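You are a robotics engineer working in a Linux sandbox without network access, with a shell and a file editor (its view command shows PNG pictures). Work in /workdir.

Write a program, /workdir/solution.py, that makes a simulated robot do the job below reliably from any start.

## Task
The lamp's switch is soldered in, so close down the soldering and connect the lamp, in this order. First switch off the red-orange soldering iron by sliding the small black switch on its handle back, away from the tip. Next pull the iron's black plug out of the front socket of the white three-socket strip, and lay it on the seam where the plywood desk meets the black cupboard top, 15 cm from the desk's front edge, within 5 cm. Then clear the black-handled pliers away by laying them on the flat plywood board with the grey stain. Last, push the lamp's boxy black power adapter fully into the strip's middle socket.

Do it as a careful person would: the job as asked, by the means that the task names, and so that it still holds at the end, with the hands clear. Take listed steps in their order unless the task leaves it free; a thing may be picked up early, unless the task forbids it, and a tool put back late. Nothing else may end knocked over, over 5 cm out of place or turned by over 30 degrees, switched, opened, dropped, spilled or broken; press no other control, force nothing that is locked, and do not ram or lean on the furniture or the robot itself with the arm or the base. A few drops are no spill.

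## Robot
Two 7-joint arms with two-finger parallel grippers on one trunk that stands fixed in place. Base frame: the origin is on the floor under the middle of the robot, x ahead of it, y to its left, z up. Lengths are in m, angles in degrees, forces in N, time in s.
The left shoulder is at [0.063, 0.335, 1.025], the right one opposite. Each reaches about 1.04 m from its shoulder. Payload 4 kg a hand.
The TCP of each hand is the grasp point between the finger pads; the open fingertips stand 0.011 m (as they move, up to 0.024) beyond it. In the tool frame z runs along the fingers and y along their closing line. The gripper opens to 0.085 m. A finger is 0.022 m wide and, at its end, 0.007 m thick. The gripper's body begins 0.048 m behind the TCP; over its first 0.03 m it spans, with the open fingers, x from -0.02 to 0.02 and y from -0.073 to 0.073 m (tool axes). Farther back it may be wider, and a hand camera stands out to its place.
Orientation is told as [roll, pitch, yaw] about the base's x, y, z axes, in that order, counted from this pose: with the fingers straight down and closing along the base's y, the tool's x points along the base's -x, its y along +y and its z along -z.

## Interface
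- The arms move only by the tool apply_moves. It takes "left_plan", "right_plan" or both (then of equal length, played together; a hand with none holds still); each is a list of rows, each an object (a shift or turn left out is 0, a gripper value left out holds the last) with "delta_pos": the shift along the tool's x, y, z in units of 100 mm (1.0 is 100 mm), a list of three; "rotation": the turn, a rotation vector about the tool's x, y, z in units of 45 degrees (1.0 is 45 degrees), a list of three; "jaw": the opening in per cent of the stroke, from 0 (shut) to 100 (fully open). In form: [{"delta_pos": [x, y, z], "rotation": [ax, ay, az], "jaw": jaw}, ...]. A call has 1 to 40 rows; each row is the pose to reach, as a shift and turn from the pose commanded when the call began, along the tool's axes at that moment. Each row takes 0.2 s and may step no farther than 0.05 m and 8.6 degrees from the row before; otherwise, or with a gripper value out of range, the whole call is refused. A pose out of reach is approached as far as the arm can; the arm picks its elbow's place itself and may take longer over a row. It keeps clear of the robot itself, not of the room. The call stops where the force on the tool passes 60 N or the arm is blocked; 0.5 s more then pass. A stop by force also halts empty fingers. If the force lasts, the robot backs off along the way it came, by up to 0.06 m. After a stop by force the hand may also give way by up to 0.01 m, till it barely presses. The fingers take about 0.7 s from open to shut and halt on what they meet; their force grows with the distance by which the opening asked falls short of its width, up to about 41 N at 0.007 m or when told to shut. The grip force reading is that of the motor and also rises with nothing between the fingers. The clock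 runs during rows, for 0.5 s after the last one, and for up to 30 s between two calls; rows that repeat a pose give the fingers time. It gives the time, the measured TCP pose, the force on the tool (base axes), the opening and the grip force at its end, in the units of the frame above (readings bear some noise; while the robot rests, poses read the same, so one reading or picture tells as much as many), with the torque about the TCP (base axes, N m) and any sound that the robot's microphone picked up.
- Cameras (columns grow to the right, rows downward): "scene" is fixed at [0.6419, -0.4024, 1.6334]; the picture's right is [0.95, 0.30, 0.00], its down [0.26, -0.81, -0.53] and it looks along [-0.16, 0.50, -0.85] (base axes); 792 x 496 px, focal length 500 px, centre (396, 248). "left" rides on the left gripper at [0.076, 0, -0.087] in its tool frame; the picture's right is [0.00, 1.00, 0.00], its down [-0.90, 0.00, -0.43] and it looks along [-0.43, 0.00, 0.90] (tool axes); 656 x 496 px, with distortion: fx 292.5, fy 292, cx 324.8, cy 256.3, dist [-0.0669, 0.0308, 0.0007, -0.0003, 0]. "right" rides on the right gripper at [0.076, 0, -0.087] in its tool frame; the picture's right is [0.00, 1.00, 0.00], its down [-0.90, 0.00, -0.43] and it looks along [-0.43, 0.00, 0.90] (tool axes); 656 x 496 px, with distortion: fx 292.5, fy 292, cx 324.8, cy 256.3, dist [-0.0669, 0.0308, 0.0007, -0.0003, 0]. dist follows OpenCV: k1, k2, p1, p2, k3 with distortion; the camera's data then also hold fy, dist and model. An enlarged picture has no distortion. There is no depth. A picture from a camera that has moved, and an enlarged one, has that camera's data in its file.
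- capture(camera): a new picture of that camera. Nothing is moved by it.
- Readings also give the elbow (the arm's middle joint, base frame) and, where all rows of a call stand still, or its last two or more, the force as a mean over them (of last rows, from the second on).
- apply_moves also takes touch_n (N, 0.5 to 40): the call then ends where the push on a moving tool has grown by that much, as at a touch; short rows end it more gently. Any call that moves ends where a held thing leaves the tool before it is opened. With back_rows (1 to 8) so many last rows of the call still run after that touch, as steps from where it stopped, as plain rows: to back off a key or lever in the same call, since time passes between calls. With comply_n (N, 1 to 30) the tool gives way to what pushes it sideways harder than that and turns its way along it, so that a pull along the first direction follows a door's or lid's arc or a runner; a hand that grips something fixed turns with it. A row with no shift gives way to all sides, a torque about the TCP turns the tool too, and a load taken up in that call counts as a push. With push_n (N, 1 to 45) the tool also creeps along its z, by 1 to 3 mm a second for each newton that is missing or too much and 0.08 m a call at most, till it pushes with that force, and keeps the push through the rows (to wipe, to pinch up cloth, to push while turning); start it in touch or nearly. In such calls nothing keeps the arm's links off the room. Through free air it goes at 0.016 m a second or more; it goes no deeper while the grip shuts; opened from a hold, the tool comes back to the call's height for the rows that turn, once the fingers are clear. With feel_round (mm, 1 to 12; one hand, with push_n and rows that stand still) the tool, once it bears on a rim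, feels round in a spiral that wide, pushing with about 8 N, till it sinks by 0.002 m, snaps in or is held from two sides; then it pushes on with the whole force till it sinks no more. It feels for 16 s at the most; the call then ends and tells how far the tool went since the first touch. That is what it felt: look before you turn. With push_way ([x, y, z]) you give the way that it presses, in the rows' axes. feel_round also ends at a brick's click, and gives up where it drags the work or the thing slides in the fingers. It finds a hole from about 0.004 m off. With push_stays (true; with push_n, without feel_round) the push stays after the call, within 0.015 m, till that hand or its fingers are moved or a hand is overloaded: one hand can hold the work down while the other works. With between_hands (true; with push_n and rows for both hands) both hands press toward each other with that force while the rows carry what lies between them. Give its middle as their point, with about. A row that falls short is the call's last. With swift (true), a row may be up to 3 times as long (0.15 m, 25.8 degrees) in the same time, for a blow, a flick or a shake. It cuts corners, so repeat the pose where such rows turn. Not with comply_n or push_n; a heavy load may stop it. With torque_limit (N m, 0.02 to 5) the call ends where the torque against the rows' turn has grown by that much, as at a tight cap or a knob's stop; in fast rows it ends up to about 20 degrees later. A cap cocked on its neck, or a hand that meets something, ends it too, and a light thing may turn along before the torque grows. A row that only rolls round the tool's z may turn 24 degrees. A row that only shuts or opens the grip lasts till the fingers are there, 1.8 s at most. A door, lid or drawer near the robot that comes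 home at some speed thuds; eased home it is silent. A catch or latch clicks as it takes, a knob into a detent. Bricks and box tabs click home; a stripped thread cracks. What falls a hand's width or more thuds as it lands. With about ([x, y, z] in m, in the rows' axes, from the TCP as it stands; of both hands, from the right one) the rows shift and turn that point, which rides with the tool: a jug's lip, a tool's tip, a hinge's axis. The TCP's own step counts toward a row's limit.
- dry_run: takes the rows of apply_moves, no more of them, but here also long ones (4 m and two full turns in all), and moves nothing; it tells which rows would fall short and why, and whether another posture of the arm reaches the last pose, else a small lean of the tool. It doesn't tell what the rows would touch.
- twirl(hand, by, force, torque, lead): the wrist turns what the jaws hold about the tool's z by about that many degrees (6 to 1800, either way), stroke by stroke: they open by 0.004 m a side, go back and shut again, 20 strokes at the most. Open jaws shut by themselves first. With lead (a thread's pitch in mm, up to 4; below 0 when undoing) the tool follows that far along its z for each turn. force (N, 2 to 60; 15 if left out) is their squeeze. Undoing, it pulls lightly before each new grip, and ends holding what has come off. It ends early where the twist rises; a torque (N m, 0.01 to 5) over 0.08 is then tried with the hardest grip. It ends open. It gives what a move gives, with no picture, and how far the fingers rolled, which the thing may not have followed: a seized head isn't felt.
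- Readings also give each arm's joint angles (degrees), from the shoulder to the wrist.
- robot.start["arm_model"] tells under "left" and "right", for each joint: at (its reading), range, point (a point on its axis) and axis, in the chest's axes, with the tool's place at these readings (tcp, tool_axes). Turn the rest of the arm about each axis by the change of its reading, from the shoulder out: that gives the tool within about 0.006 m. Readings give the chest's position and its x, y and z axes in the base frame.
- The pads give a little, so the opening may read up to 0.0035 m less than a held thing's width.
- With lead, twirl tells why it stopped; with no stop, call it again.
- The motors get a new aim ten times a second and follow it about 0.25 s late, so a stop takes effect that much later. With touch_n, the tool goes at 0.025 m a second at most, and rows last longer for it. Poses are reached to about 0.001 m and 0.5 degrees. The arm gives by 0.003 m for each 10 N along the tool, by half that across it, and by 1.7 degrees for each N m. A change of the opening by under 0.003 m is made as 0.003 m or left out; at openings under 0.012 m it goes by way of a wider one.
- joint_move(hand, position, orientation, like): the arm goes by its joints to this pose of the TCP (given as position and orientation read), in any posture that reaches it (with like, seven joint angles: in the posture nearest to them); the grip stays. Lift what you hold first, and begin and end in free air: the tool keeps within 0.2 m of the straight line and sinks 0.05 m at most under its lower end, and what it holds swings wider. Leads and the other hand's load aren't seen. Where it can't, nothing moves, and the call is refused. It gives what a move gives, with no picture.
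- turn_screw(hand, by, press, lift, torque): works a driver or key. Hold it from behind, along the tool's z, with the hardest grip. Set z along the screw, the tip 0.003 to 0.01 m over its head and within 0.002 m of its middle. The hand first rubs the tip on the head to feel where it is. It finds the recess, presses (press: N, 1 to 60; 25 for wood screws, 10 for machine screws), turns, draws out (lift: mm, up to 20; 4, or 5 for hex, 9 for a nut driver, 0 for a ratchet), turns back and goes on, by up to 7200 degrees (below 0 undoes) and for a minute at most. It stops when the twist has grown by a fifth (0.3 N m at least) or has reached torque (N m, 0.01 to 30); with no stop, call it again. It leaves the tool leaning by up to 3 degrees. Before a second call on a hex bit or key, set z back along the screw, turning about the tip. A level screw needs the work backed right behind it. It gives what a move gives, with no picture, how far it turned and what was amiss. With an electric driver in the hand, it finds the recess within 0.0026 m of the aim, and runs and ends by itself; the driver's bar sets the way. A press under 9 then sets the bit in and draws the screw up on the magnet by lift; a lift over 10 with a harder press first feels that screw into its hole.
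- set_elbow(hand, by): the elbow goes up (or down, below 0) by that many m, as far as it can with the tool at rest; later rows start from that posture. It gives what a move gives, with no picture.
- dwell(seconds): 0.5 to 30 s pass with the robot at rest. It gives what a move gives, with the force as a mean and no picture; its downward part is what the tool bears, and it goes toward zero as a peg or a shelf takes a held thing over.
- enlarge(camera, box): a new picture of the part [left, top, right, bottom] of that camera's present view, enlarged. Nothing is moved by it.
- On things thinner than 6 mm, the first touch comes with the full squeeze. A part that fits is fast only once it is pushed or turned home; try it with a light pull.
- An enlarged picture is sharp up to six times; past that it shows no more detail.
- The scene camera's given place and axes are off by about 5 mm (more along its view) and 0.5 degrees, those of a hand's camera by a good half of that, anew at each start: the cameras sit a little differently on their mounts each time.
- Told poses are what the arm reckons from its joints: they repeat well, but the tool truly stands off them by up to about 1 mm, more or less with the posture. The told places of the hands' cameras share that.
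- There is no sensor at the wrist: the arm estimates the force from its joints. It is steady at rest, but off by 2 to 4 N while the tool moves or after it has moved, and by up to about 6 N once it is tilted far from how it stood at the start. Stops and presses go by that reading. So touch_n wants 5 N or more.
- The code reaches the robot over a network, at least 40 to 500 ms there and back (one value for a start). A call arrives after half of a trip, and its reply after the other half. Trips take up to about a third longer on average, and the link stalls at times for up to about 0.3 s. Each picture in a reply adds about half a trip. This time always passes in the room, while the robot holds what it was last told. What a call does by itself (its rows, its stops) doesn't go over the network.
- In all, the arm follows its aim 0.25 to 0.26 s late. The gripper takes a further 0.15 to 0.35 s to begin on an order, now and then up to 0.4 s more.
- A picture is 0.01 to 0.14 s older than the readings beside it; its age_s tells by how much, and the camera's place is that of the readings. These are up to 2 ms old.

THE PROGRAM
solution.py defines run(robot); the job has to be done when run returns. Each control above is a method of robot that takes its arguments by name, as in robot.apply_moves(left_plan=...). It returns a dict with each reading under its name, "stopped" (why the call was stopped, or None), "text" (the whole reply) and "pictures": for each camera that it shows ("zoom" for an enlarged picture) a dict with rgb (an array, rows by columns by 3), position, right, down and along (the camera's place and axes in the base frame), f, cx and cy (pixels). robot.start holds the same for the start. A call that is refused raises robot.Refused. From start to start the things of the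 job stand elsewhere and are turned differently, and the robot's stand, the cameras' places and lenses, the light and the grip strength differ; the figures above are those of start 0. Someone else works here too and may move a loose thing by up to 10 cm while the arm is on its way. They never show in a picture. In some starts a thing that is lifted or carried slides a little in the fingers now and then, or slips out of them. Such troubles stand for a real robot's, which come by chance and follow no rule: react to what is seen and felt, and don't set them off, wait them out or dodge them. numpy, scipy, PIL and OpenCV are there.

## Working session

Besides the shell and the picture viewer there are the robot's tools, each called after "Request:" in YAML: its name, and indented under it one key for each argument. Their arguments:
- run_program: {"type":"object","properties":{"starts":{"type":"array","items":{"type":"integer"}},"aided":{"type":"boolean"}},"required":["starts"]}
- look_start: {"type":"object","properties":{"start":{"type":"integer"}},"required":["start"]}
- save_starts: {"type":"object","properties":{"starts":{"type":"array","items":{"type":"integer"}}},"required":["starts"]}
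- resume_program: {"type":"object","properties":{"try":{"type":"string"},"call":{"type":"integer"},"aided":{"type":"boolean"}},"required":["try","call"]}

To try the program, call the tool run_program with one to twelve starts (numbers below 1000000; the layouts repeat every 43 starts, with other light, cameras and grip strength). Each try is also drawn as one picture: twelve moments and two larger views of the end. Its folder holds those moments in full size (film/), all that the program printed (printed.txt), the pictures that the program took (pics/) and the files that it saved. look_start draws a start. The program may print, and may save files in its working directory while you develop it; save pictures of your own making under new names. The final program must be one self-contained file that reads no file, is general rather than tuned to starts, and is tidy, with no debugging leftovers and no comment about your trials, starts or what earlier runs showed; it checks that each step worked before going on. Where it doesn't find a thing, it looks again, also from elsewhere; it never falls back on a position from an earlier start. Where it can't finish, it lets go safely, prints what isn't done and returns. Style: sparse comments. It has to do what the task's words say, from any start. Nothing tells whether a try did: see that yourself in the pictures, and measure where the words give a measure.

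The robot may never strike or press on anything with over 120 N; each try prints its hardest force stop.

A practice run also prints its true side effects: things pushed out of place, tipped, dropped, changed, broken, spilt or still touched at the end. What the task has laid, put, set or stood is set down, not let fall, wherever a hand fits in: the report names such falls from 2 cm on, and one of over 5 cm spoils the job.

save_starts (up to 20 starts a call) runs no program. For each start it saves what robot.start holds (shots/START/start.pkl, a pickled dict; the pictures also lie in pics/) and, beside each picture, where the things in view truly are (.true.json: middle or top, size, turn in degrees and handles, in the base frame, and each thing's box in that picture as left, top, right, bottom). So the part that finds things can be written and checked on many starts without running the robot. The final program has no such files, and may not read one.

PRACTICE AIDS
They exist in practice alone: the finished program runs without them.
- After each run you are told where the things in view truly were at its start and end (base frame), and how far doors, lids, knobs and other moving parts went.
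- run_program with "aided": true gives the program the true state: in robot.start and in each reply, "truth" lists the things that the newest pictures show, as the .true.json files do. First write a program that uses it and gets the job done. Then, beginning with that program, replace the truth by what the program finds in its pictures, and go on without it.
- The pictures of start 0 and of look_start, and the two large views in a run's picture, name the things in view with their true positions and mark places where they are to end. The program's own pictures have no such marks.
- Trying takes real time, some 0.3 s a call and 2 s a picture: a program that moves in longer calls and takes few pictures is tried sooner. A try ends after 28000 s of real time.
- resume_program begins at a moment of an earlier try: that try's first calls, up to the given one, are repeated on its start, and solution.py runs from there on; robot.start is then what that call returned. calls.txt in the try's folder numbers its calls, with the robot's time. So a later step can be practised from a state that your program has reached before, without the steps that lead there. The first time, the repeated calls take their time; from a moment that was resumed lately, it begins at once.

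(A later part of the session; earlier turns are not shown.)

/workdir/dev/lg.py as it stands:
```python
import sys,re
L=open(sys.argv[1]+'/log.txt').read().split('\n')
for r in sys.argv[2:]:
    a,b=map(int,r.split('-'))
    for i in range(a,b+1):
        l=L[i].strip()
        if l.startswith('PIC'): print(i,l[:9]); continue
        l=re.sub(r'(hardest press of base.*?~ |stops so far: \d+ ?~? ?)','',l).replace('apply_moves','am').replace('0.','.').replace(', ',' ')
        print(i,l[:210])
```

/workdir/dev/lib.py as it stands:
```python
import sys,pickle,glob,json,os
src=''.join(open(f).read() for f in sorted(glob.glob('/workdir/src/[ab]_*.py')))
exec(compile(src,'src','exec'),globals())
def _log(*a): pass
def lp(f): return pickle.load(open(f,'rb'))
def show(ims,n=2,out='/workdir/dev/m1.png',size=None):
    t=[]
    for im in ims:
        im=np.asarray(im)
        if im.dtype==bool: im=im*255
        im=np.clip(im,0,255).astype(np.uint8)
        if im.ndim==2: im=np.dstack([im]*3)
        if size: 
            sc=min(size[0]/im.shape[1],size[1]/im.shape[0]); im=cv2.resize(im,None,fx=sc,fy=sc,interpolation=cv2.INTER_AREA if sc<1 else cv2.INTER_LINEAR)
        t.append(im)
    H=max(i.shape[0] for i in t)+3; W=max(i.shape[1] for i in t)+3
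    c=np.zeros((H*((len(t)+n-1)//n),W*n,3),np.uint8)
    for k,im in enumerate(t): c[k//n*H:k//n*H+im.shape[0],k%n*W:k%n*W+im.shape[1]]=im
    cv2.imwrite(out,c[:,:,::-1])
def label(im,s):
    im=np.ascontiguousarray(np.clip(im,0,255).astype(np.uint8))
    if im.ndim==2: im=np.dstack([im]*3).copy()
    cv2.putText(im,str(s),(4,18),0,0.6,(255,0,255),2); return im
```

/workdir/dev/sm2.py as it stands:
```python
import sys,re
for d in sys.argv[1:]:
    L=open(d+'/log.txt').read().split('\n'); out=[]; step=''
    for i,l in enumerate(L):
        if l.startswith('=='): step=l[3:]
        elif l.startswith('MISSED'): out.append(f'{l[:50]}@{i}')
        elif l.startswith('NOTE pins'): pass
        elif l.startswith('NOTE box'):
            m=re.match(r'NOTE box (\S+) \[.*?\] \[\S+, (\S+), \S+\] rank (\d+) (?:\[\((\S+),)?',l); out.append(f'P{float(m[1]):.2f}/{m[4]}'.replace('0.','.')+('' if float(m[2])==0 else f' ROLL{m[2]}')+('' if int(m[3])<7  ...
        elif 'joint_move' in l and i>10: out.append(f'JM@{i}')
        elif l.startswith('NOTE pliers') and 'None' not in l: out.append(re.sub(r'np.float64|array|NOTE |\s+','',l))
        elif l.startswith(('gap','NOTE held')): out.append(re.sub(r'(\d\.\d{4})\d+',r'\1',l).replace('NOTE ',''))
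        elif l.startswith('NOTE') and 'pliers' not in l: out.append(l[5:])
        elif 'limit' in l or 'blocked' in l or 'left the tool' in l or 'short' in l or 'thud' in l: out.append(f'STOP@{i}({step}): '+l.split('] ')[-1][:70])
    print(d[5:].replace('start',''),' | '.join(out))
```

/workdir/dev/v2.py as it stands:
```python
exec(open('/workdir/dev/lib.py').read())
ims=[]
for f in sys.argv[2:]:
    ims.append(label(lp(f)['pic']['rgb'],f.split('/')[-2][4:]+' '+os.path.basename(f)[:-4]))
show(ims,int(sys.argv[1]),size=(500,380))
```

Request:
run_program:
  starts: [129,130,131,132,133,134,135,136,139,141]

```text
start 129: the program ran to its end; ended at 391 s after 194 calls; force stops 0; side effects: none; picture: runs/032_start129/film.png
truly, at the start (base frame, m): soldering iron switch middle [0.468, 0.046, 0.784], slid to 0.007 (shut 0.0, open 0.007); soldering iron plug middle [0.655, 0.36, 0.783], turned 180.0 degrees; flat-nose pliers middle [0.573, -0.199, 0.756], turned -90.0 degrees; plywood offcut middle [0.716, 0.11, 0.759], turned -86.0 degrees; lamp power adapter middle [0.516, 0.325, 0.77], turned -58.0 degrees; socket middle [0.745, 0.36, 0.776], turned 180.0 degrees; soldering iron cord middle [0.576, 0.486, 0.757]; wired switch rocker middle [0.442, -0.129, 0.765], turned to -8.0 degrees (shut -8.0, open 8.0); wired rocker switch middle [0.448, -0.122, 0.759], turned -36.0 degrees; switch wire middle [0.485, -0.094, 0.755]; lamp return wire middle [0.483, -0.089, 0.754]; threaded heat-shrink sleeve middle [0.509, -0.09, 0.757], turned -147.0 degrees; threaded heat-shrink sleeve middle [0.505, -0.086, 0.753], turned -164.0 degrees; lamp lead fork middle [0.527, -0.071, 0.756], turned -131.0 degrees; soldering iron middle [0.47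, 0.061, 0.766], turned -96.0 degrees; supply return wire middle [0.431, -0.107, 0.737]
truly, at the end (base frame, m): soldering iron switch middle [0.47, 0.053, 0.784], slid to 0.0 (shut 0.0, open 0.007); soldering iron plug middle [0.602, 0.288, 0.771], turned 180.0 degrees; flat-nose pliers middle [0.693, 0.104, 0.774], turned -6.0 degrees; plywood offcut middle [0.716, 0.11, 0.759], turned -86.0 degrees; lamp power adapter middle [0.745, 0.36, 0.786], turned 0.0 degrees; socket middle [0.745, 0.36, 0.776], turned 180.0 degrees; wooden stick middle [0.51, -0.39, 0.752], turned -76.0 degrees; spare switch rocker middle [0.597, -0.404, 0.762], turned to -8.0 degrees (shut -8.0, open 8.0); spare rocker switch middle [0.606, -0.4, 0.76], turned -65.0 degrees; wired switch rocker middle [0.443, -0.13, 0.765], turned to -8.0 degrees (shut -8.0, open 8.0); soldering iron cord middle [0.565, 0.456, 0.756]; wired rocker switch middle [0.448, -0.123, 0.759], turned -35.0 degrees; supply lead middle [0.522, 0.134, 0.737]; soldering iron middle [0.471, 0.06, 0.766], turned -98.0 degrees; switch wire middle [0.485, -0.094, 0.755]; threaded heat-shrink sleeve middle [0.508, -0.09, 0.757], turned -146.0 degrees
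truly, parts that move: soldering iron switch slides from 0 (shut) to 7 (open) mm: 7 at the start, -0 to 7 on the way, 0 at the end; wired switch rocker turns from -8 (shut) to 8 (open) degrees: -8 at the start, -8 to -8 on the way, -8 at the end; pliers handle turns from 0 (shut) to 44 (open) degrees: 41 at the start, 40 to 41 on the way, 40 at the end; spare switch rocker turns from -8 (shut) to 8 (open) degrees: -8 at the start, -8 to -8 on the way, -8 at the end; heat gun switch slides from 0 (shut) to 9 (open) mm: 0 at the start, 0 to 0 on the way, 0 at the end

start 130: the program ran to its end; ended at 439 s after 236 calls; force stops 0; side effects: none; picture: runs/032_start130/film.png
truly, at the start (base frame, m): soldering iron switch middle [0.518, -0.004, 0.784], slid to 0.007 (shut 0.0, open 0.007); soldering iron plug middle [0.705, 0.31, 0.783], turned -180.0 degrees; flat-nose pliers middle [0.624, -0.249, 0.756], turned -90.0 degrees; plywood offcut middle [0.772, 0.076, 0.759], turned -86.0 degrees; lamp power adapter middle [0.566, 0.275, 0.77], turned -58.0 degrees; socket middle [0.795, 0.31, 0.776], turned 180.0 degrees; lamp lead fork middle [0.577, -0.121, 0.756], turned -131.0 degrees; threaded heat-shrink sleeve middle [0.559, -0.139, 0.757], turned -147.0 degrees; switch wire middle [0.535, -0.144, 0.755]; lamp return wire middle [0.533, -0.139, 0.754]; threaded heat-shrink sleeve middle [0.555, -0.135, 0.753], turned -164.0 degrees; solder spool middle [0.624, -0.043, 0.763], turned -20.0 degrees; soldering iron middle [0.52, 0.011, 0.766], turned -96.0 degrees; wired switch rocker middle [0.492, -0.179, 0.765], turned to -8.0 degrees (shut -8.0, open 8.0); wired rocker switch middle [0.498, -0.172, 0.759], turned -36.0 degrees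; twisted wire joint middle [0.483, -0.138, 0.751], turned 134.0 degrees
truly, at the end (base frame, m): soldering iron switch middle [0.519, 0.003, 0.784], slid to -0.0 (shut 0.0, open 0.007); soldering iron plug middle [0.646, 0.24, 0.771], turned 178.0 degrees; flat-nose pliers middle [0.75, 0.073, 0.774], turned -5.0 degrees; plywood offcut middle [0.772, 0.076, 0.759], turned -86.0 degrees; lamp power adapter middle [0.795, 0.31, 0.786], turned 0.0 degrees; socket middle [0.795, 0.31, 0.776], turned 180.0 degrees; wired switch rocker middle [0.487, -0.178, 0.761], turned to -8.0 degrees (shut -8.0, open 8.0); wired rocker switch middle [0.494, -0.171, 0.756], turned -41.0 degrees; soldering iron cord middle [0.614, 0.407, 0.756]; wooden stick middle [0.56, -0.44, 0.752], turned -76.0 degrees; switch wire middle [0.533, -0.144, 0.755]; threaded heat-shrink sleeve middle [0.556, -0.141, 0.757], turned -151.0 degrees; lamp return wire middle [0.532, -0.139, 0.754]; threaded heat-shrink sleeve middle [0.554, -0.136, 0.752], turned -164.0 degrees; lamp lead fork middle [0.576, -0.123, 0.756], turned -132.0 degrees; spare switch rocker middle [0.647, -0.454, 0.762], turned to -8.0 degrees (shut -8.0, open 8.0)
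truly, parts that move: soldering iron switch slides from 0 (shut) to 7 (open) mm: 7 at the start, -0 to 7 on the way, -0 at the end; wired switch rocker turns from -8 (shut) to 8 (open) degrees: -8 at the start, -8 to -8 on the way, -8 at the end; pliers handle turns from 0 (shut) to 44 (open) degrees: 41 at the start, 41 to 41.8 on the way, 41.8 at the end; heat gun switch slides from 0 (shut) to 9 (open) mm: 0 at the start, 0 to 0 on the way, 0 at the end; spare switch rocker turns from -8 (shut) to 8 (open) degrees: -8 at the start, -8 to -8 on the way, -8 at the end

start 131: the program ran to its end; ended at 468 s after 234 calls; force stops 0; side effects: none; picture: runs/032_start131/film.png
truly, at the start (base frame, m): soldering iron plug middle [0.705, 0.26, 0.783], turned -180.0 degrees; flat-nose pliers middle [0.624, -0.299, 0.756], turned -90.0 degrees; plywood offcut middle [0.78, 0.02, 0.759], turned -90.0 degrees; lamp power adapter middle [0.566, 0.225, 0.77], turned -58.0 degrees; socket middle [0.795, 0.26, 0.776], turned 180.0 degrees; wired switch rocker middle [0.492, -0.229, 0.765], turned to -8.0 degrees (shut -8.0, open 8.0); wired rocker switch middle [0.498, -0.222, 0.759], turned -36.0 degrees
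truly, at the end (base frame, m): soldering iron switch middle [0.518, -0.047, 0.784], slid to 0.0 (shut 0.0, open 0.007); soldering iron plug middle [0.645, 0.187, 0.771], turned 178.0 degrees; flat-nose pliers middle [0.756, 0.023, 0.774], turned -10.0 degrees; plywood offcut middle [0.78, 0.02, 0.759], turned -90.0 degrees; lamp power adapter middle [0.722, 0.233, 0.804], turned 150.0 degrees; socket middle [0.795, 0.26, 0.776], turned 180.0 degrees; wired switch rocker middle [0.491, -0.229, 0.764], turned to -8.0 degrees (shut -8.0, open 8.0); wired rocker switch middle [0.497, -0.222, 0.758], turned -36.0 degrees; switch wire middle [0.535, -0.194, 0.755]; lamp return wire middle [0.533, -0.189, 0.754]; threaded heat-shrink sleeve middle [0.558, -0.19, 0.757], turned -147.0 degrees; soldering iron cord middle [0.613, 0.356, 0.756]; threaded heat-shrink sleeve middle [0.554, -0.185, 0.752], turned -163.0 degrees; lamp lead fork middle [0.577, -0.171, 0.755], turned -132.0 degrees; wooden stick middle [0.56, -0.49, 0.752], turned -76.0 degrees; loose heat-shrink sleeve middle [0.663, -0.156, 0.752], turned -18.0 degrees
truly, parts that move: wired switch rocker turns from -8 (shut) to 8 (open) degrees: -8 at the start, -8 to -8 on the way, -8 at the end; pliers handle turns from 0 (shut) to 44 (open) degrees: 41 at the start, 39.8 to 41 on the way, 40 at the end; soldering iron switch slides from 0 (shut) to 7 (open) mm: 7 at the start, -0 to 7 on the way, 0 at the end; heat gun switch slides from 0 (shut) to 9 (open) mm: 0 at the start, 0 to 0 on the way, 0 at the end; pine drawer slides from 0 (shut) to 360 (open) mm: 0 at the start, 0 to 0 on the way, 0 at the end
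Stopped, as the left hand didn't get to its place. Not done: plugging the lamp's adapter into the middle socket.

start 132: the program ran to its end; ended at 378 s after 230 calls; force stops 1, the hardest at 60 N; side effects: none; picture: runs/032_start132/film.png
truly, at the start (base frame, m): soldering iron switch middle [0.518, 0.046, 0.784], slid to 0.007 (shut 0.0, open 0.007); soldering iron plug middle [0.705, 0.36, 0.783], turned 180.0 degrees; flat-nose pliers middle [0.623, -0.199, 0.756], turned -90.0 degrees; plywood offcut middle [0.78, 0.12, 0.759], turned -90.0 degrees; lamp power adapter middle [0.566, 0.325, 0.77], turned -58.0 degrees; socket middle [0.795, 0.36, 0.776], turned 180.0 degrees; wired switch rocker middle [0.492, -0.129, 0.765], turned to -8.0 degrees (shut -8.0, open 8.0); wired rocker switch middle [0.498, -0.122, 0.759], turned -36.0 degrees; soldering iron middle [0.52, 0.061, 0.766], turned -96.0 degrees; supply return wire middle [0.481, -0.107, 0.737]; lamp return wire middle [0.533, -0.089, 0.754]; switch wire middle [0.535, -0.094, 0.755]; threaded heat-shrink sleeve middle [0.479, -0.125, 0.732], turned 165.0 degrees; threaded heat-shrink sleeve middle [0.559, -0.09, 0.757], turned -147.0 degrees; threaded heat-shrink sleeve middle [0.555, -0.086, 0.753], turned -164.0 degrees; supply lead fork middle [0.474, -0.118, 0.72], turned 103.0 degrees
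truly, at the end (base frame, m): soldering iron switch middle [0.519, 0.053, 0.784], slid to -0.0 (shut 0.0, open 0.007); soldering iron plug middle [0.644, 0.285, 0.771], turned 178.0 degrees; flat-nose pliers middle [0.756, 0.119, 0.774], turned -10.0 degrees; plywood offcut middle [0.78, 0.12, 0.759], turned -90.0 degrees; lamp power adapter middle [0.795, 0.36, 0.786], turned 0.0 degrees; socket middle [0.795, 0.36, 0.776], turned 180.0 degrees; wooden stick middle [0.56, -0.39, 0.752], turned -76.0 degrees; wired switch rocker middle [0.494, -0.131, 0.766], turned to -8.0 degrees (shut -8.0, open 8.0); wired rocker switch middle [0.498, -0.123, 0.759], turned -35.0 degrees; spare switch rocker middle [0.647, -0.404, 0.762], turned to -8.0 degrees (shut -8.0, open 8.0); spare rocker switch middle [0.656, -0.4, 0.76], turned -65.0 degrees; soldering iron cord middle [0.618, 0.443, 0.756]; soldering iron middle [0.52, 0.06, 0.766], turned -97.0 degrees; supply lead middle [0.57, 0.131, 0.74]; threaded heat-shrink sleeve middle [0.474, -0.122, 0.739], turned 167.0 degrees; switch wire middle [0.535, -0.094, 0.754]
truly, parts that move: soldering iron switch slides from 0 (shut) to 7 (open) mm: 7 at the start, -0 to 7 on the way, -0 at the end; wired switch rocker turns from -8 (shut) to 8 (open) degrees: -8 at the start, -8 to -8 on the way, -8 at the end; pliers handle turns from 0 (shut) to 44 (open) degrees: 41 at the start, 39.7 to 41 on the way, 40.6 at the end; spare switch rocker turns from -8 (shut) to 8 (open) degrees: -8 at the start, -8 to -8 on the way, -8 at the end; heat gun switch slides from 0 (shut) to 9 (open) mm: 0 at the start, 0 to 0 on the way, 0 at the end

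start 133: the program ran to its end; ended at 350 s after 199 calls; force stops 0; side effects: none; picture: runs/032_start133/film.png
truly, at the start (base frame, m): soldering iron switch middle [0.418, 0.046, 0.784], slid to 0.007 (shut 0.0, open 0.007); soldering iron plug middle [0.605, 0.36, 0.783], turned 180.0 degrees; flat-nose pliers middle [0.523, -0.199, 0.756], turned -90.0 degrees; plywood offcut middle [0.68, 0.12, 0.759], turned -90.0 degrees; lamp power adapter middle [0.466, 0.325, 0.77], turned -58.0 degrees; socket middle [0.695, 0.36, 0.776], turned 180.0 degrees; threaded heat-shrink sleeve middle [0.459, -0.09, 0.757], turned -147.0 degrees; lamp lead fork middle [0.477, -0.071, 0.756], turned -131.0 degrees; wired switch rocker middle [0.392, -0.129, 0.765], turned to -8.0 degrees (shut -8.0, open 8.0); switch wire middle [0.435, -0.094, 0.755]; lamp return wire middle [0.433, -0.089, 0.754]; threaded heat-shrink sleeve middle [0.455, -0.086, 0.753], turned -164.0 degrees; wired rocker switch middle [0.398, -0.122, 0.759], turned -36.0 degrees; soldering iron cord middle [0.526, 0.486, 0.757]; twisted wire joint middle [0.383, -0.088, 0.751], turned 134.0 degrees; solder spool middle [0.524, 0.007, 0.763], turned -20.0 degrees
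truly, at the end (base frame, m): soldering iron switch middle [0.419, 0.053, 0.784], slid to -0.0 (shut 0.0, open 0.007); soldering iron plug middle [0.554, 0.282, 0.771], turned 179.0 degrees; flat-nose pliers middle [0.656, 0.114, 0.774], turned -10.0 degrees; plywood offcut middle [0.68, 0.12, 0.759], turned -90.0 degrees; lamp power adapter middle [0.695, 0.36, 0.786], turned 0.0 degrees; socket middle [0.695, 0.36, 0.776], turned 180.0 degrees; spare rocker switch middle [0.556, -0.4, 0.76], turned -65.0 degrees; wooden stick middle [0.46, -0.39, 0.752], turned -76.0 degrees; soldering iron cord middle [0.515, 0.454, 0.756]; wired switch rocker middle [0.394, -0.131, 0.766], turned to -8.0 degrees (shut -8.0, open 8.0); wired rocker switch middle [0.398, -0.123, 0.759], turned -35.0 degrees; soldering iron rest middle [0.7, -0.321, 0.777], turned -86.0 degrees; supply lead middle [0.47, 0.133, 0.739]; threaded heat-shrink sleeve middle [0.459, -0.09, 0.755], turned -148.0 degrees; switch wire middle [0.435, -0.094, 0.754]; lamp return wire middle [0.433, -0.09, 0.756]
truly, parts that move: soldering iron switch slides from 0 (shut) to 7 (open) mm: 7 at the start, -0 to 7 on the way, -0 at the end; wired switch rocker turns from -8 (shut) to 8 (open) degrees: -8 at the start, -8 to -8 on the way, -8 at the end; pliers handle turns from 0 (shut) to 44 (open) degrees: 41 at the start, 39.5 to 41 on the way, 39.5 at the end; spare switch rocker turns from -8 (shut) to 8 (open) degrees: -8 at the start, -8 to -8 on the way, -8 at the end; heat gun switch slides from 0 (shut) to 9 (open) mm: 0 at the start, 0 to 0 on the way, 0 at the end

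start 134: the program ran to its end; ended at 363 s after 195 calls; force stops 1, the hardest at 60 N; side effects: none; picture: runs/032_start134/film.png
truly, at the start (base frame, m): soldering iron switch middle [0.518, -0.004, 0.784], slid to 0.007 (shut 0.0, open 0.007); soldering iron plug middle [0.705, 0.31, 0.783], turned -180.0 degrees; flat-nose pliers middle [0.624, -0.249, 0.756], turned -90.0 degrees; plywood offcut middle [0.78, 0.07, 0.759], turned -90.0 degrees; lamp power adapter middle [0.566, 0.275, 0.77], turned -58.0 degrees; socket middle [0.795, 0.31, 0.776], turned 180.0 degrees; wired switch rocker middle [0.492, -0.179, 0.765], turned to -8.0 degrees (shut -8.0, open 8.0); wired rocker switch middle [0.498, -0.172, 0.759], turned -36.0 degrees; soldering iron middle [0.52, 0.011, 0.766], turned -96.0 degrees; switch wire middle [0.535, -0.144, 0.755]; lamp return wire middle [0.533, -0.139, 0.754]; threaded heat-shrink sleeve middle [0.559, -0.139, 0.757], turned -147.0 degrees; threaded heat-shrink sleeve middle [0.555, -0.135, 0.753], turned -164.0 degrees; lamp lead fork middle [0.577, -0.121, 0.756], turned -131.0 degrees; supply return wire middle [0.481, -0.157, 0.737]; switch feed wire middle [0.487, -0.173, 0.741]
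truly, at the end (base frame, m): soldering iron switch middle [0.519, 0.003, 0.784], slid to 0.0 (shut 0.0, open 0.007); soldering iron plug middle [0.647, 0.235, 0.771], turned 178.0 degrees; flat-nose pliers middle [0.754, 0.07, 0.774], turned -10.0 degrees; plywood offcut middle [0.78, 0.07, 0.759], turned -90.0 degrees; lamp power adapter middle [0.795, 0.31, 0.786], turned 0.0 degrees; socket middle [0.795, 0.31, 0.776], turned 180.0 degrees; wired switch rocker middle [0.495, -0.182, 0.766], turned to -8.0 degrees (shut -8.0, open 8.0); wired rocker switch middle [0.499, -0.174, 0.759], turned -34.0 degrees; wooden stick middle [0.56, -0.44, 0.752], turned -76.0 degrees; soldering iron cord middle [0.614, 0.405, 0.756]; switch wire middle [0.535, -0.144, 0.755]; lamp return wire middle [0.534, -0.14, 0.756]; supply return wire middle [0.477, -0.156, 0.748]; threaded heat-shrink sleeve middle [0.474, -0.172, 0.74], turned 166.0 degrees; threaded heat-shrink sleeve middle [0.559, -0.14, 0.755], turned -148.0 degrees; threaded heat-shrink sleeve middle [0.555, -0.136, 0.752], turned -165.0 degrees
truly, parts that move: soldering iron switch slides from 0 (shut) to 7 (open) mm: 7 at the start, -0 to 7 on the way, 0 at the end; wired switch rocker turns from -8 (shut) to 8 (open) degrees: -8 at the start, -8 to -8 on the way, -8 at the end; pliers handle turns from 0 (shut) to 44 (open) degrees: 41 at the start, 39.5 to 41 on the way, 39.6 at the end; heat gun switch slides from 0 (shut) to 9 (open) mm: 0 at the start, 0 to 0 on the way, 0 at the end

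start 135: the program ran to its end; ended at 340 s after 192 calls; force stops 0; side effects: none; picture: runs/032_start135/film.png
truly, at the start (base frame, m): soldering iron plug middle [0.655, 0.26, 0.783], turned -180.0 degrees; flat-nose pliers middle [0.574, -0.299, 0.756], turned -90.0 degrees; plywood offcut middle [0.73, 0.02, 0.759], turned -90.0 degrees; lamp power adapter middle [0.516, 0.225, 0.77], turned -58.0 degrees; socket middle [0.745, 0.26, 0.776], turned 180.0 degrees; wired switch rocker middle [0.442, -0.229, 0.765], turned to -8.0 degrees (shut -8.0, open 8.0); wired rocker switch middle [0.448, -0.222, 0.759], turned -36.0 degrees; switch wire middle [0.485, -0.194, 0.755]; lamp return wire middle [0.483, -0.189, 0.754]; threaded heat-shrink sleeve middle [0.509, -0.189, 0.757], turned -147.0 degrees; wooden stick middle [0.51, -0.49, 0.752], turned -76.0 degrees
truly, at the end (base frame, m): soldering iron switch middle [0.47, -0.047, 0.784], slid to -0.0 (shut 0.0, open 0.007); soldering iron plug middle [0.598, 0.183, 0.771], turned 178.0 degrees; flat-nose pliers middle [0.709, 0.023, 0.774], turned -10.0 degrees; plywood offcut middle [0.73, 0.02, 0.759], turned -90.0 degrees; lamp power adapter middle [0.745, 0.26, 0.786], turned 0.0 degrees; socket middle [0.745, 0.26, 0.776], turned 180.0 degrees; wired switch rocker middle [0.443, -0.23, 0.765], turned to -8.0 degrees (shut -8.0, open 8.0); wired rocker switch middle [0.448, -0.223, 0.759], turned -35.0 degrees; soldering iron cord middle [0.565, 0.354, 0.756]; threaded heat-shrink sleeve middle [0.509, -0.189, 0.757], turned -146.0 degrees; switch wire middle [0.485, -0.194, 0.755]; lamp return wire middle [0.483, -0.189, 0.755]; threaded heat-shrink sleeve middle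 [0.505, -0.185, 0.752], turned -164.0 degrees; lamp lead fork middle [0.527, -0.171, 0.756], turned -131.0 degrees; supply return wire middle [0.429, -0.206, 0.742]; loose heat-shrink sleeve middle [0.613, -0.156, 0.752], turned -18.0 degrees
truly, parts that move: wired switch rocker turns from -8 (shut) to 8 (open) degrees: -8 at the start, -8 to -8 on the way, -8 at the end; pliers handle turns from 0 (shut) to 44 (open) degrees: 41 at the start, 41 to 42.6 on the way, 42.6 at the end; soldering iron switch slides from 0 (shut) to 7 (open) mm: 7 at the start, -0 to 7 on the way, -0 at the end; heat gun switch slides from 0 (shut) to 9 (open) mm: 0 at the start, 0 to 0 on the way, 0 at the end

start 136: the program ran to its end; ended at 361 s after 202 calls; force stops 0; side effects: none; picture: runs/032_start136/film.png
truly, at the start (base frame, m): soldering iron switch middle [0.418, -0.004, 0.784], slid to 0.007 (shut 0.0, open 0.007); soldering iron plug middle [0.605, 0.31, 0.783], turned 180.0 degrees; flat-nose pliers middle [0.523, -0.249, 0.756], turned -90.0 degrees; plywood offcut middle [0.68, 0.07, 0.759], turned -90.0 degrees; lamp power adapter middle [0.466, 0.275, 0.77], turned -58.0 degrees; socket middle [0.695, 0.31, 0.776], turned 180.0 degrees; soldering iron cord middle [0.526, 0.436, 0.757]; lamp lead fork middle [0.477, -0.121, 0.756], turned -131.0 degrees; threaded heat-shrink sleeve middle [0.458, -0.14, 0.757], turned -147.0 degrees; loose heat-shrink sleeve middle [0.563, -0.106, 0.752], turned -18.0 degrees; solder spool middle [0.524, -0.043, 0.763], turned -20.0 degrees; threaded heat-shrink sleeve middle [0.455, -0.136, 0.753], turned -164.0 degrees; switch wire middle [0.435, -0.144, 0.755]; lamp return wire middle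 [0.433, -0.139, 0.754]; wired switch rocker middle [0.392, -0.179, 0.765], turned to -8.0 degrees (shut -8.0, open 8.0); wired rocker switch middle [0.398, -0.172, 0.759], turned -36.0 degrees
truly, at the end (base frame, m): soldering iron switch middle [0.418, 0.003, 0.784], slid to -0.0 (shut 0.0, open 0.007); soldering iron plug middle [0.545, 0.229, 0.771], turned 178.0 degrees; flat-nose pliers middle [0.657, 0.073, 0.774], turned -11.0 degrees; plywood offcut middle [0.68, 0.07, 0.759], turned -90.0 degrees; lamp power adapter middle [0.695, 0.31, 0.786], turned 0.0 degrees; socket middle [0.695, 0.31, 0.776], turned 180.0 degrees; soldering iron cord middle [0.514, 0.402, 0.756]; wired switch rocker middle [0.392, -0.179, 0.765], turned to -8.0 degrees (shut -8.0, open 8.0); spare rocker switch middle [0.556, -0.45, 0.76], turned -65.0 degrees; wired rocker switch middle [0.398, -0.172, 0.759], turned -36.0 degrees; wooden stick middle [0.46, -0.44, 0.752], turned -76.0 degrees; threaded heat-shrink sleeve middle [0.459, -0.139, 0.757], turned -147.0 degrees; switch wire middle [0.435, -0.144, 0.755]; threaded heat-shrink sleeve middle [0.455, -0.136, 0.753], turned -166.0 degrees; lamp return wire middle [0.433, -0.139, 0.754]; lamp lead fork middle [0.477, -0.121, 0.756], turned -131.0 degrees
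truly, parts that move: soldering iron switch slides from 0 (shut) to 7 (open) mm: 7 at the start, -0 to 7 on the way, -0 at the end; wired switch rocker turns from -8 (shut) to 8 (open) degrees: -8 at the start, -8 to -8 on the way, -8 at the end; pliers handle turns from 0 (shut) to 44 (open) degrees: 41 at the start, 41 to 42.5 on the way, 42.5 at the end; spare switch rocker turns from -8 (shut) to 8 (open) degrees: -8 at the start, -8 to -8 on the way, -8 at the end; heat gun switch slides from 0 (shut) to 9 (open) mm: 0 at the start, 0 to 0 on the way, 0 at the end

start 139: the program ran to its end; ended at 358 s after 195 calls; force stops 0; side effects: none; picture: runs/032_start139/film.png
truly, at the start (base frame, m): soldering iron switch middle [0.518, -0.054, 0.784], slid to 0.007 (shut 0.0, open 0.007); soldering iron plug middle [0.705, 0.26, 0.783], turned -180.0 degrees; flat-nose pliers middle [0.624, -0.299, 0.756], turned -90.0 degrees; plywood offcut middle [0.78, 0.02, 0.759], turned -90.0 degrees; lamp power adapter middle [0.566, 0.225, 0.77], turned -58.0 degrees; socket middle [0.795, 0.26, 0.776], turned 180.0 degrees; wired switch rocker middle [0.492, -0.229, 0.765], turned to -8.0 degrees (shut -8.0, open 8.0); wired rocker switch middle [0.498, -0.222, 0.759], turned -36.0 degrees; pliers handle middle [0.618, -0.36, 0.755], turned to 41.0 degrees (shut 0.0, open 44.0); switch feed wire middle [0.487, -0.223, 0.741]; switch wire middle [0.535, -0.194, 0.755]; lamp return wire middle [0.533, -0.189, 0.754]; twisted wire joint middle [0.483, -0.188, 0.751], turned 134.0 degrees; threaded heat-shrink sleeve middle [0.559, -0.189, 0.757], turned -147.0 degrees; threaded heat-shrink sleeve middle [0.479, -0.224, 0.732], turned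 165.0 degrees; supply return wire middle [0.481, -0.207, 0.737]
truly, at the end (base frame, m): soldering iron switch middle [0.518, -0.047, 0.784], slid to 0.0 (shut 0.0, open 0.007); soldering iron plug middle [0.646, 0.181, 0.771], turned 176.0 degrees; flat-nose pliers middle [0.756, 0.02, 0.774], turned -11.0 degrees; plywood offcut middle [0.78, 0.02, 0.759], turned -90.0 degrees; lamp power adapter middle [0.795, 0.26, 0.786], turned 0.0 degrees; socket middle [0.795, 0.26, 0.776], turned 180.0 degrees; wired switch rocker middle [0.493, -0.23, 0.765], turned to -8.0 degrees (shut -8.0, open 8.0); wired rocker switch middle [0.498, -0.223, 0.759], turned -35.0 degrees; switch wire middle [0.535, -0.194, 0.755]; lamp return wire middle [0.533, -0.189, 0.756]; threaded heat-shrink sleeve middle [0.559, -0.19, 0.757], turned -146.0 degrees; soldering iron cord middle [0.615, 0.353, 0.756]; supply return wire middle [0.477, -0.205, 0.745]; threaded heat-shrink sleeve middle [0.555, -0.186, 0.752], turned -165.0 degrees; threaded heat-shrink sleeve middle [0.475, -0.222, 0.737], turned 166.0 degrees; lamp lead fork middle [0.577, -0.171, 0.756], turned -131.0 degrees
truly, parts that move: soldering iron switch slides from 0 (shut) to 7 (open) mm: 7 at the start, -0 to 7 on the way, 0 at the end; wired switch rocker turns from -8 (shut) to 8 (open) degrees: -8 at the start, -8 to -8 on the way, -8 at the end; pliers handle turns from 0 (shut) to 44 (open) degrees: 41 at the start, 39.9 to 41 on the way, 40 at the end; heat gun switch slides from 0 (shut) to 9 (open) mm: 0 at the start, 0 to 0 on the way, 0 at the end

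start 141: the program ran to its end; ended at 403 s after 201 calls; force stops 0; side effects: none; picture: runs/032_start141/film.png
truly, at the start (base frame, m): soldering iron switch middle [0.418, 0.046, 0.784], slid to 0.007 (shut 0.0, open 0.007); soldering iron plug middle [0.605, 0.36, 0.783], turned 180.0 degrees; flat-nose pliers middle [0.523, -0.199, 0.756], turned -90.0 degrees; plywood offcut middle [0.68, 0.12, 0.759], turned -90.0 degrees; lamp power adapter middle [0.466, 0.325, 0.77], turned -58.0 degrees; socket middle [0.695, 0.36, 0.776], turned 180.0 degrees; wired switch rocker middle [0.392, -0.129, 0.765], turned to -8.0 degrees (shut -8.0, open 8.0); wired rocker switch middle [0.398, -0.122, 0.759], turned -36.0 degrees; soldering iron middle [0.42, 0.061, 0.766], turned -96.0 degrees; switch wire middle [0.435, -0.094, 0.755]; lamp return wire middle [0.433, -0.089, 0.754]; threaded heat-shrink sleeve middle [0.459, -0.09, 0.757], turned -147.0 degrees; threaded heat-shrink sleeve middle [0.455, -0.086, 0.753], turned -164.0 degrees; lamp lead fork middle [0.477, -0.071, 0.756], turned -131.0 degrees; supply return wire middle [0.381, -0.107, 0.737]; solder spool middle [0.524, 0.007, 0.763], turned -20.0 degrees
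truly, at the end (base frame, m): soldering iron switch middle [0.419, 0.053, 0.784], slid to 0.0 (shut 0.0, open 0.007); soldering iron plug middle [0.55, 0.286, 0.771], turned 179.0 degrees; flat-nose pliers middle [0.658, 0.117, 0.774], turned -8.0 degrees; plywood offcut middle [0.68, 0.12, 0.759], turned -90.0 degrees; lamp power adapter middle [0.695, 0.36, 0.786], turned 0.0 degrees; socket middle [0.695, 0.36, 0.776], turned 180.0 degrees; spare rocker switch middle [0.556, -0.4, 0.76], turned -65.0 degrees; wooden stick middle [0.46, -0.39, 0.752], turned -76.0 degrees; soldering iron cord middle [0.518, 0.455, 0.756]; wired switch rocker middle [0.395, -0.131, 0.766], turned to -8.0 degrees (shut -8.0, open 8.0); wired rocker switch middle [0.399, -0.123, 0.759], turned -35.0 degrees; soldering iron rest middle [0.7, -0.321, 0.777], turned -86.0 degrees; supply lead middle [0.47, 0.132, 0.739]; threaded heat-shrink sleeve middle [0.459, -0.09, 0.755], turned -148.0 degrees; switch wire middle [0.435, -0.094, 0.754]; lamp return wire middle [0.434, -0.09, 0.756]
truly, parts that move: soldering iron switch slides from 0 (shut) to 7 (open) mm: 7 at the start, -0 to 7 on the way, 0 at the end; wired switch rocker turns from -8 (shut) to 8 (open) degrees: -8 at the start, -8 to -8 on the way, -8 at the end; pliers handle turns from 0 (shut) to 44 (open) degrees: 41 at the start, 40.3 to 41 on the way, 40.3 at the end; spare switch rocker turns from -8 (shut) to 8 (open) degrees: -8 at the start, -8 to -8 on the way, -8 at the end; heat gun switch slides from 0 (shut) to 9 (open) mm: 0 at the start, 0 to 0 on the way, 0 at the end
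```

```bash
cd /workdir && python3 dev/sm2.py runs/032_* | cut -c1-900
```

```text
032_129 P.68/.61 | P.75/.47 | P.67/.43 | pliers((0.83),([0.005,0.002,0.])) | held [ 0.4  0.  -0.4] | P.66/.42 | gap -0.0005 25.5 True
032_130 P.68/.48 | P.74/.48 | P.65/.45 | pliers((0.84),([0.002,0.004,0.])) | held None | MISSED the pins didn't find their holes@175 | P.75/.54 ROLL91.0 | held [ 2.4 -0.  -1.2] | P.65/.47 | gap -0.0016 25.2 True
032_131 P.67/.64 | P.76/.54 | P.67/.42 | pliers((0.87),([-0.,0.001,0.])) | STOP@163(plug_in): stopped in row 6 (left hand): the held thing left the tool; the comman | MISSED it slipped out of the fingers@164 | P.77/.54 ROLL93.0 | STOP@196(plug_in): stopped in row 8 (left hand): the held thing left the tool; the comman | MISSED it slipped out of the fingers@197 | P.93/.75 ROLL180.0 | MISSED the left hand didn't get to its place@221 | P.93/.75 ROLL180.0 | MISSED the left hand didn't get to its place@247
032_132 P.68/.49 | P.77/.51 | STOP@107(unplug): stopped in row 6 (left hand): the held thing left the tool; the comman | MISSED it slipped out of the fingers@108 | P.61/.59 | P.61/.42 | pliers((0.84),([0.002,0.001,0.])) | held [ 1.6 -0.   0.4] | P.60/.43 | STOP@242(plug_in): heard: snap ~ stops so far: 1, the hardest at 60 N ~ stopped in row 2  | gap 0.0038 25.8 True
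032_133 P.67/.46 | P.79/.51 | P.66/.44 | pliers((0.85),([-0.005,-0.002,0.])) | held [ 2.4  0.  -0.8] | P.67/.42 | gap 0.0007 33.0 True | JM@212
032_134 P.70/.51 | P.78/.51 | P.68/.44 | pliers((0.84),([-0.003,0.,0.])) | held [2. 0. 0.] | P.66/.43 | STOP@206(plug_in): heard: snap ~ stops so far: 1, the hardest at 60 N ~ stopped in row 2  | gap 0.0034 23.7 True
032_135 P.69/.49 | P.77/.51 | P.66/.63 | pliers((0.84),([-0.001,-0.005,0.])) | held [ 1.2 -0.  -0.8] | P.66/.43 | gap -0.0003 26.4 True
032_136 P.68/.49 | P.79/.49 | P.65/.44 | pliers((0.85),([-0.002,0.003,0.])) | held [1.6 0.  0.8] | P.64/.43 | gap -0.0024 28.5 True | JM@215
032_139 P.64/.48 | P.74/.54 | P.67/.45 | pliers((0.84),([-0.003,-0.001,0.])) | held [-0.4  0.   2. ] | P.67/.44 | gap -0.0015 26.3 True
032_141 P.66/.49 | P.75/.5 | P.67/.42 | pliers((0.86),([-0.002,-0.002,0.])) | held [-0.4 -0.   2. ] | P.67/.42 | gap -0.0014 28.7 True | JM@214
```

```bash
cd /workdir && python3 dev/lg.py runs/032_start131 159-164 190-197 209-222 | sed 's/F \[[^]]*\] //' | cut -c1-230; echo; python3 dev/lg.py runs/032_start134 196-208 | sed 's/j \[[^]]*\] el \[[^]]*\] //'
```

```text
159 am left [.5908 .1969 .867] [.1 -32.0 128.8] w .0847 j [-150 -67 -146 39 -10 104 43] el [.39 .12 1.19]
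160 am left [.5838 .205 .8152] [.0 -32.0 128.8] w .0847 j [-149 -69 -145 45 -12 96 43] el [.39 .11 1.17]
161 am left [.5804 .2092 .7917] [.0 -32.0 128.8] w .0847 j [-149 -70 -144 48 -13 93 44] el [.39 .11 1.16]
162 am left [.5809 .2092 .7921] [.0 -31.9 128.8] w .0619 j [-149 -70 -144 48 -13 93 44] el [.39 .11 1.16]
163 am left [.5807 .2091 .8486] [.0 -31.7 128.8] w .0425 j [-149 -66 -145 46 -11 98 44] el [.38 .12 1.19] stopped in row 6 (left hand): the held thing left the tool; the commanded pose is now the mea
164 MISSED it slipped out of the fingers
190 am left [.587 .2016 .8144] [.3 -32.2 125.9] w .0819 j [-147 -71 -138 44 -17 97 48] el [.38 .1 1.16]
191 am left [.5838 .2054 .7914] [.3 -32.1 125.9] w .0819 j [-146 -72 -138 47 -18 94 48] el [.38 .09 1.15]
192 am left [.5838 .2055 .7916] [.3 -32.1 125.9] w .0626 j [-146 -72 -138 47 -18 94 48] el [.38 .09 1.15]
193 am left [.5838 .2049 .867] [.2 -32.1 126.0] w .0626 j [-146 -66 -137 44 -16 101 50] el [.37 .1 1.19]
194 set_elbow left [.5839 .2051 .8667] [.3 -32.1 125.9] w .0626 j [-144 -70 -124 44 -26 104 55] el [.37 .08 1.17]
195 am left [.6472 .2234 .8672] [-1.1 -2.5 143.4] w .0626 j [-141 -58 -120 69 -40 72 51] el [.33 .09 1.24]
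196 am left [.7103 .2423 .8665] [-11.1 28.1 157.6] w .0357 j [-142 -51 -126 91 -68 37 63] el [.31 .12 1.29] stopped in row 8 (left hand): the held thing left the tool; the commanded pose is now th
197 MISSED it slipped out of the fingers
209 set_elbow left [.7833 .1887 .9249] [16.1 5.8 -88.1] w .0853 j [-156 -59 -141 40 -26 72 -93] el [.38 .17 1.24]
210 am left [.7125 .1837 .9284] [.1 8.2 -9.1] w .0853 j [-158 -62 -144 29 -23 94 -95] el [.4 .18 1.22]
211 PIC v039_
212 am left [.6023 .1834 .9283] [.1 8.1 -9.1] w .0853 j [-142 -47 -136 67 -23 77 -88] el [.3 .13 1.31]
213 PIC v040_
214 am left [.6984 .1312 .8889] [9.0 31.6 -85.1] w .0853 j [-142 -72 -128 26 -16 94 -109] el [.37 .07 1.15]
215 PIC v041_
216 NOTE box .927 [.7219 .2336 .7978] [-3.0 18.0 -.0] rank 1 [(.75 [.722 .234 .797] [-3.0 -.0 -1.0])]
217 set_elbow left [.6985 .1317 .8894] [9.1 31.6 -85.1] w .0853 j [-144 -70 -144 27 -1 93 -113] el [.37 .08 1.16]
218 am left [.7257 .1787 .8766] [-13.2 2.1 -155.3] w .0823 j [-164 -77 -152 2 -16 108 -37] el [.45 .2 1.12]
219 am left [.7257 .1786 .8768] [-13.2 2.1 -155.3] w .0823 j [-164 -77 -152 2 -16 108 -37] el [.45 .2 1.12]
220 am left [.7257 .1787 .8767] [-13.2 2.1 -155.2] w .0823 j [-164 -77 -152 2 -16 108 -37] el [.45 .2 1.12]
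221 MISSED the left hand didn't get to its place
222 am right [.496 -.3 1.1293] [-.1 11.9 179.7] w .0853 j [-8 9 -15 83 4 77 -7] el [.12 -.34 1.44]

196 am left [.7955 .31 .8413] [-.2 25.0 178.0] F [-.2 .7 .7] w .0 stopped in row 3 (left hand): TOUCH; the commanded pose now lies on the row's line as far along as the tool 
197 am left [.795 .3101 .8412] [-.2 25.3 178.0] F [-.3 1.1 3.2] w .0 j [5 52 7 69 -9 34 7] el [.39 .31 1.28]
198 am left [.7947 .3101 .8412] [-.2 25.5 178.0] F [.3 1.3 5.9] w .0 j [5 52 7 69 -9 34 7] el [.39 .31 1.28]
199 am left [.7947 .31 .8412] [-.2 25.6 178.0] F [-1.3 1.5 9.3] w .0 j [5 52 7 69 -9 34 7] el [.39 .31 1.28]
200 am left [.7945 .3099 .8412] [-.2 25.9 178.0] F [-.4 1.6 11.7] w .0 j [5 52 7 70 -9 33 7] el [.39 .31 1.28]
201 am left [.795 .3098 .841] [-.2 26.1 178.0] F [-1.2 1.3 14.8] w .0 j [5 52 7 70 -9 32 7] el [.39 .31 1.28]
202 am left [.795 .3096 .8409] [-.3 26.5 178.0] F [.2 1.8 16.9] w .0 j [5 52 6 70 -9 32 7] el [.39 .31 1.28]
203 am left [.7949 .3096 .8405] [-.1 26.4 178.0] F [-1.1 1.6 19.9] w .0 j [5 52 6 70 -9 32 7] el [.39 .31 1.28]
204 am left [.7942 .3097 .8402] [-.1 26.7 178.0] F [.0 1.6 21.6] w .0 j [4 52 6 71 -10 31 7] el [.39 .31 1.28]
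205 am left [.7943 .31 .8399] [-.1 26.9 178.0] F [.3 1.6 24.2] w .0 j [4 52 6 71 -10 31 7] el [.39 .31 1.29]
206 am left [.7939 .3104 .8358] [.0 26.9 177.9] F [1.1 1.8 -.1] w .0 heard: snap ~  the hardest at 60 N ~ stopped in row 2 (left hand): the force on the tool passed its limi
207 gap .003401839572859222 23.7 True
208 am left [.7936 .3102 .8762] [-.2 27.0 177.8] F [-.5 1.6 -.5] w .0  the hardest at 60 N
```

```bash
cd /workdir && ls runs/032_start131/*.pkl | tail -12 | xargs -n1 basename | tr '\n' ' '; python3 dev/v2.py 3 runs/032_start131/v04[0-2]*.pkl
```

```text
v035_plug_in_leftz.pkl v036_plug_in_leftz.pkl v037_plug_in_leftz.pkl v038_plug_in_leftz.pkl v039_plug_in_leftz.pkl v040_plug_in_leftz.pkl v041_plug_in_leftz.pkl v042_plug_in_leftz.pkl v043_plug_in_leftz.pkl v044_plug_in_leftz.pkl v045_plug_in_leftz.pkl v046_plug_in_leftz.pkl 
```

View /workdir/dev/m1.png

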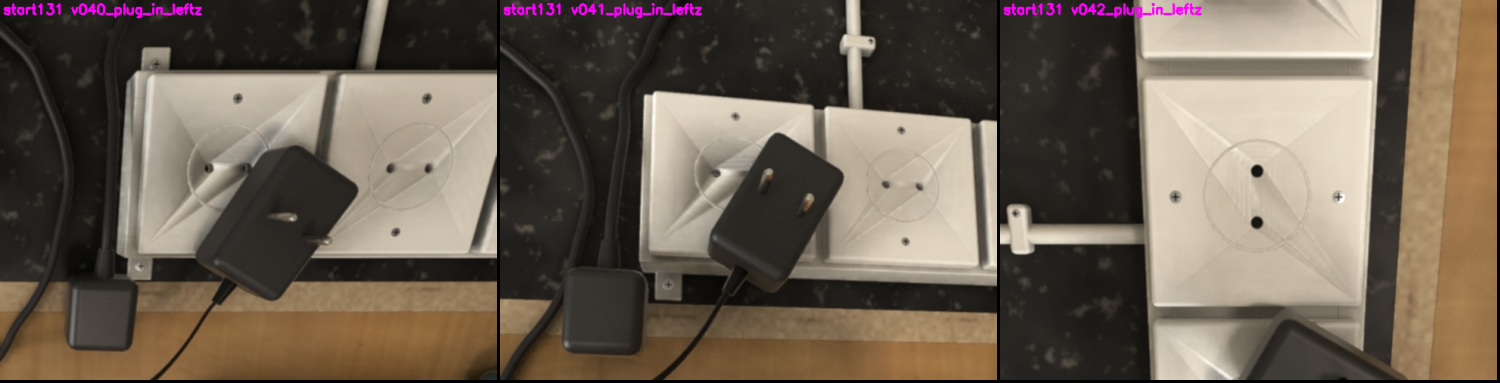

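```bash
cd /workdir && sed -i "s/\.replace('0\.','\.')//; s/print(i,l\[:210\])/print(i,re.sub(r'(?<![\\\\d])0\\\\.','.',l)[:210])/" dev/lg.py && python3 dev/lg.py runs/032_start133 193-199 206-213 | sed 's/F \[[^]]*\] //' | cut -c1-130; grep -n "PIC\|NOTE held" runs/032_start130/log.txt | awk -F'[ :]+' '$1>150 && $1<176 {print $1,$2,$3}'; grep "NOTE box" runs/032_start132/log.txt | cut -c1-170;  grep "NOTE box" runs/032_start129/log.txt | head -1| cut -c1-170; grep "NOTE box" runs/032_start131/log.txt | head -1| cut -c1-170; grep "NOTE box" runs/032_start135/log.txt | sed -n 3p| cut -c1-170; python3 dev/v2.py 3 runs/032_start130/v031*.pkl runs/032_start132/v022*.pkl runs/032_start132/v026*.pkl
```

```text
193 am left [.6953 .3603 .8763] [-.3 24.9 -178.1] w .0 j [-3 38 0 91 0 26 1] el [.32 .35 1.36]
194 am left [.6949 .3599 .8559] [-.3 24.8 -178.1] w .0 j [-3 40 0 92 0 23 1] el [.33 .35 1.35]
195 am left [.6959 .3602 .8555] [-.3 24.8 -178.1] w .0 j [-3 40 0 91 0 24 1] el [.33 .35 1.35]
196 am left [.6948 .3589 .8558] [-.3 24.8 -178.1] w .0 j [-3 40 0 92 0 23 1] el [.33 .35 1.35]
197 am left [.6958 .3601 .8558] [-.3 24.8 -178.1] w .0 j [-3 40 0 91 0 24 1] el [.33 .35 1.35]
198 am left [.6954 .3599 .8392] [-.3 24.8 -178.1] w .0 j [-3 42 0 92 0 21 1] el [.34 .35 1.34] stopped in row 8 (left hand): TOUCH
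199 am left [.6957 .3599 .8391] [-.3 24.8 -178.1] w .0 j [-3 42 0 92 0 21 1] el [.34 .35 1.34] stopped in row 3 (left hand): TOUCH
206 am left [.6967 .3598 .8374] [-.4 26.3 -178.1] w .0 j [-3 42 0 94 0 18 1] el [.34 .35 1.34]
207 am left [.6951 .3597 .8366] [-.5 26.5 -178.1] w .0 j [-3 42 0 94 0 18 1] el [.34 .35 1.34]
208 am left [.695 .3597 .8365] [-.5 26.5 -178.1] w .0 j [-3 42 0 94 0 18 1] el [.34 .35 1.34] heard: snap
209 gap .0007855684209149283 33.0 True
210 am left [.6957 .3592 .8759] [-.3 24.8 -178.1] w .0 j [-3 38 0 90 0 26 1] el [.32 .35 1.35]
211 am left [.6954 .3593 1.0003] [-.3 24.8 -178.1] w .0 j [-3 30 0 80 0 45 1] el [.27 .35 1.39]
212 joint_move left [.4996 .3005 1.1003] [-.2 12.3 180.0] w .0 j [49 11 55 90 -10 72 7] el [.12 .27 1.44]
213 am left [.5 .2996 1.0994] [.2 11.8 -179.9] w .0851 j [48 12 55 89 -11 72 7] el [.13 .27 1.44]
152 PIC v029_plug_in_leftz
155 PIC v030_plug_in_leftz
168 PIC v031_plug_in_leftz
169 NOTE held
NOTE box 0.679 [0.7046, 0.3595, 0.7942] [-0.0, 0.0, 2.0] rank 0 [(0.49, [0.771, 0.337, 0.784], [1.0, 0.0, 0.0])]
NOTE box 0.773 [0.7055, 0.3619, 0.8073] [-0.0, 0.0, -7.0] rank 0 [(0.51, [0.73, 0.384, 0.771], [-0.0, 0.0, -8.0])]
NOTE box 0.609 [0.6306, 0.3493, 0.7842] [-11.0, 0.0, -6.0] rank 0 [(0.59, [0.631, 0.35, 0.784], [-14.0, 0.0, 28.0])]
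NOTE box 0.612 [0.6441, 0.2842, 0.7803] [-3.0, 0.0, 7.0] rank 0 [(0.42, [0.646, 0.283, 0.77], [-1.0, -60.0, 0.0])]
NOTE box 0.605 [0.644, 0.2841, 0.7807] [-1.0, 0.0, 9.0] rank 0 [(0.43, [0.646, 0.282, 0.77], [-0.0, -60.0, 0.0])]
NOTE box 0.677 [0.6546, 0.36, 0.7932] [-0.0, 0.0, -1.0] rank 0 [(0.61, [0.654, 0.36, 0.793], [1.0, 0.0, 26.0])]
NOTE box 0.667 [0.7045, 0.2601, 0.7947] [-0.0, 0.0, -6.0] rank 0 [(0.64, [0.705, 0.26, 0.794], [-0.0, 0.0, 42.0])]
NOTE box 0.657 [0.5989, 0.1831, 0.7809] [-2.0, 0.0, 10.0] rank 0 [(0.63, [0.598, 0.183, 0.782], [-2.0, 0.0, 36.0])]
```

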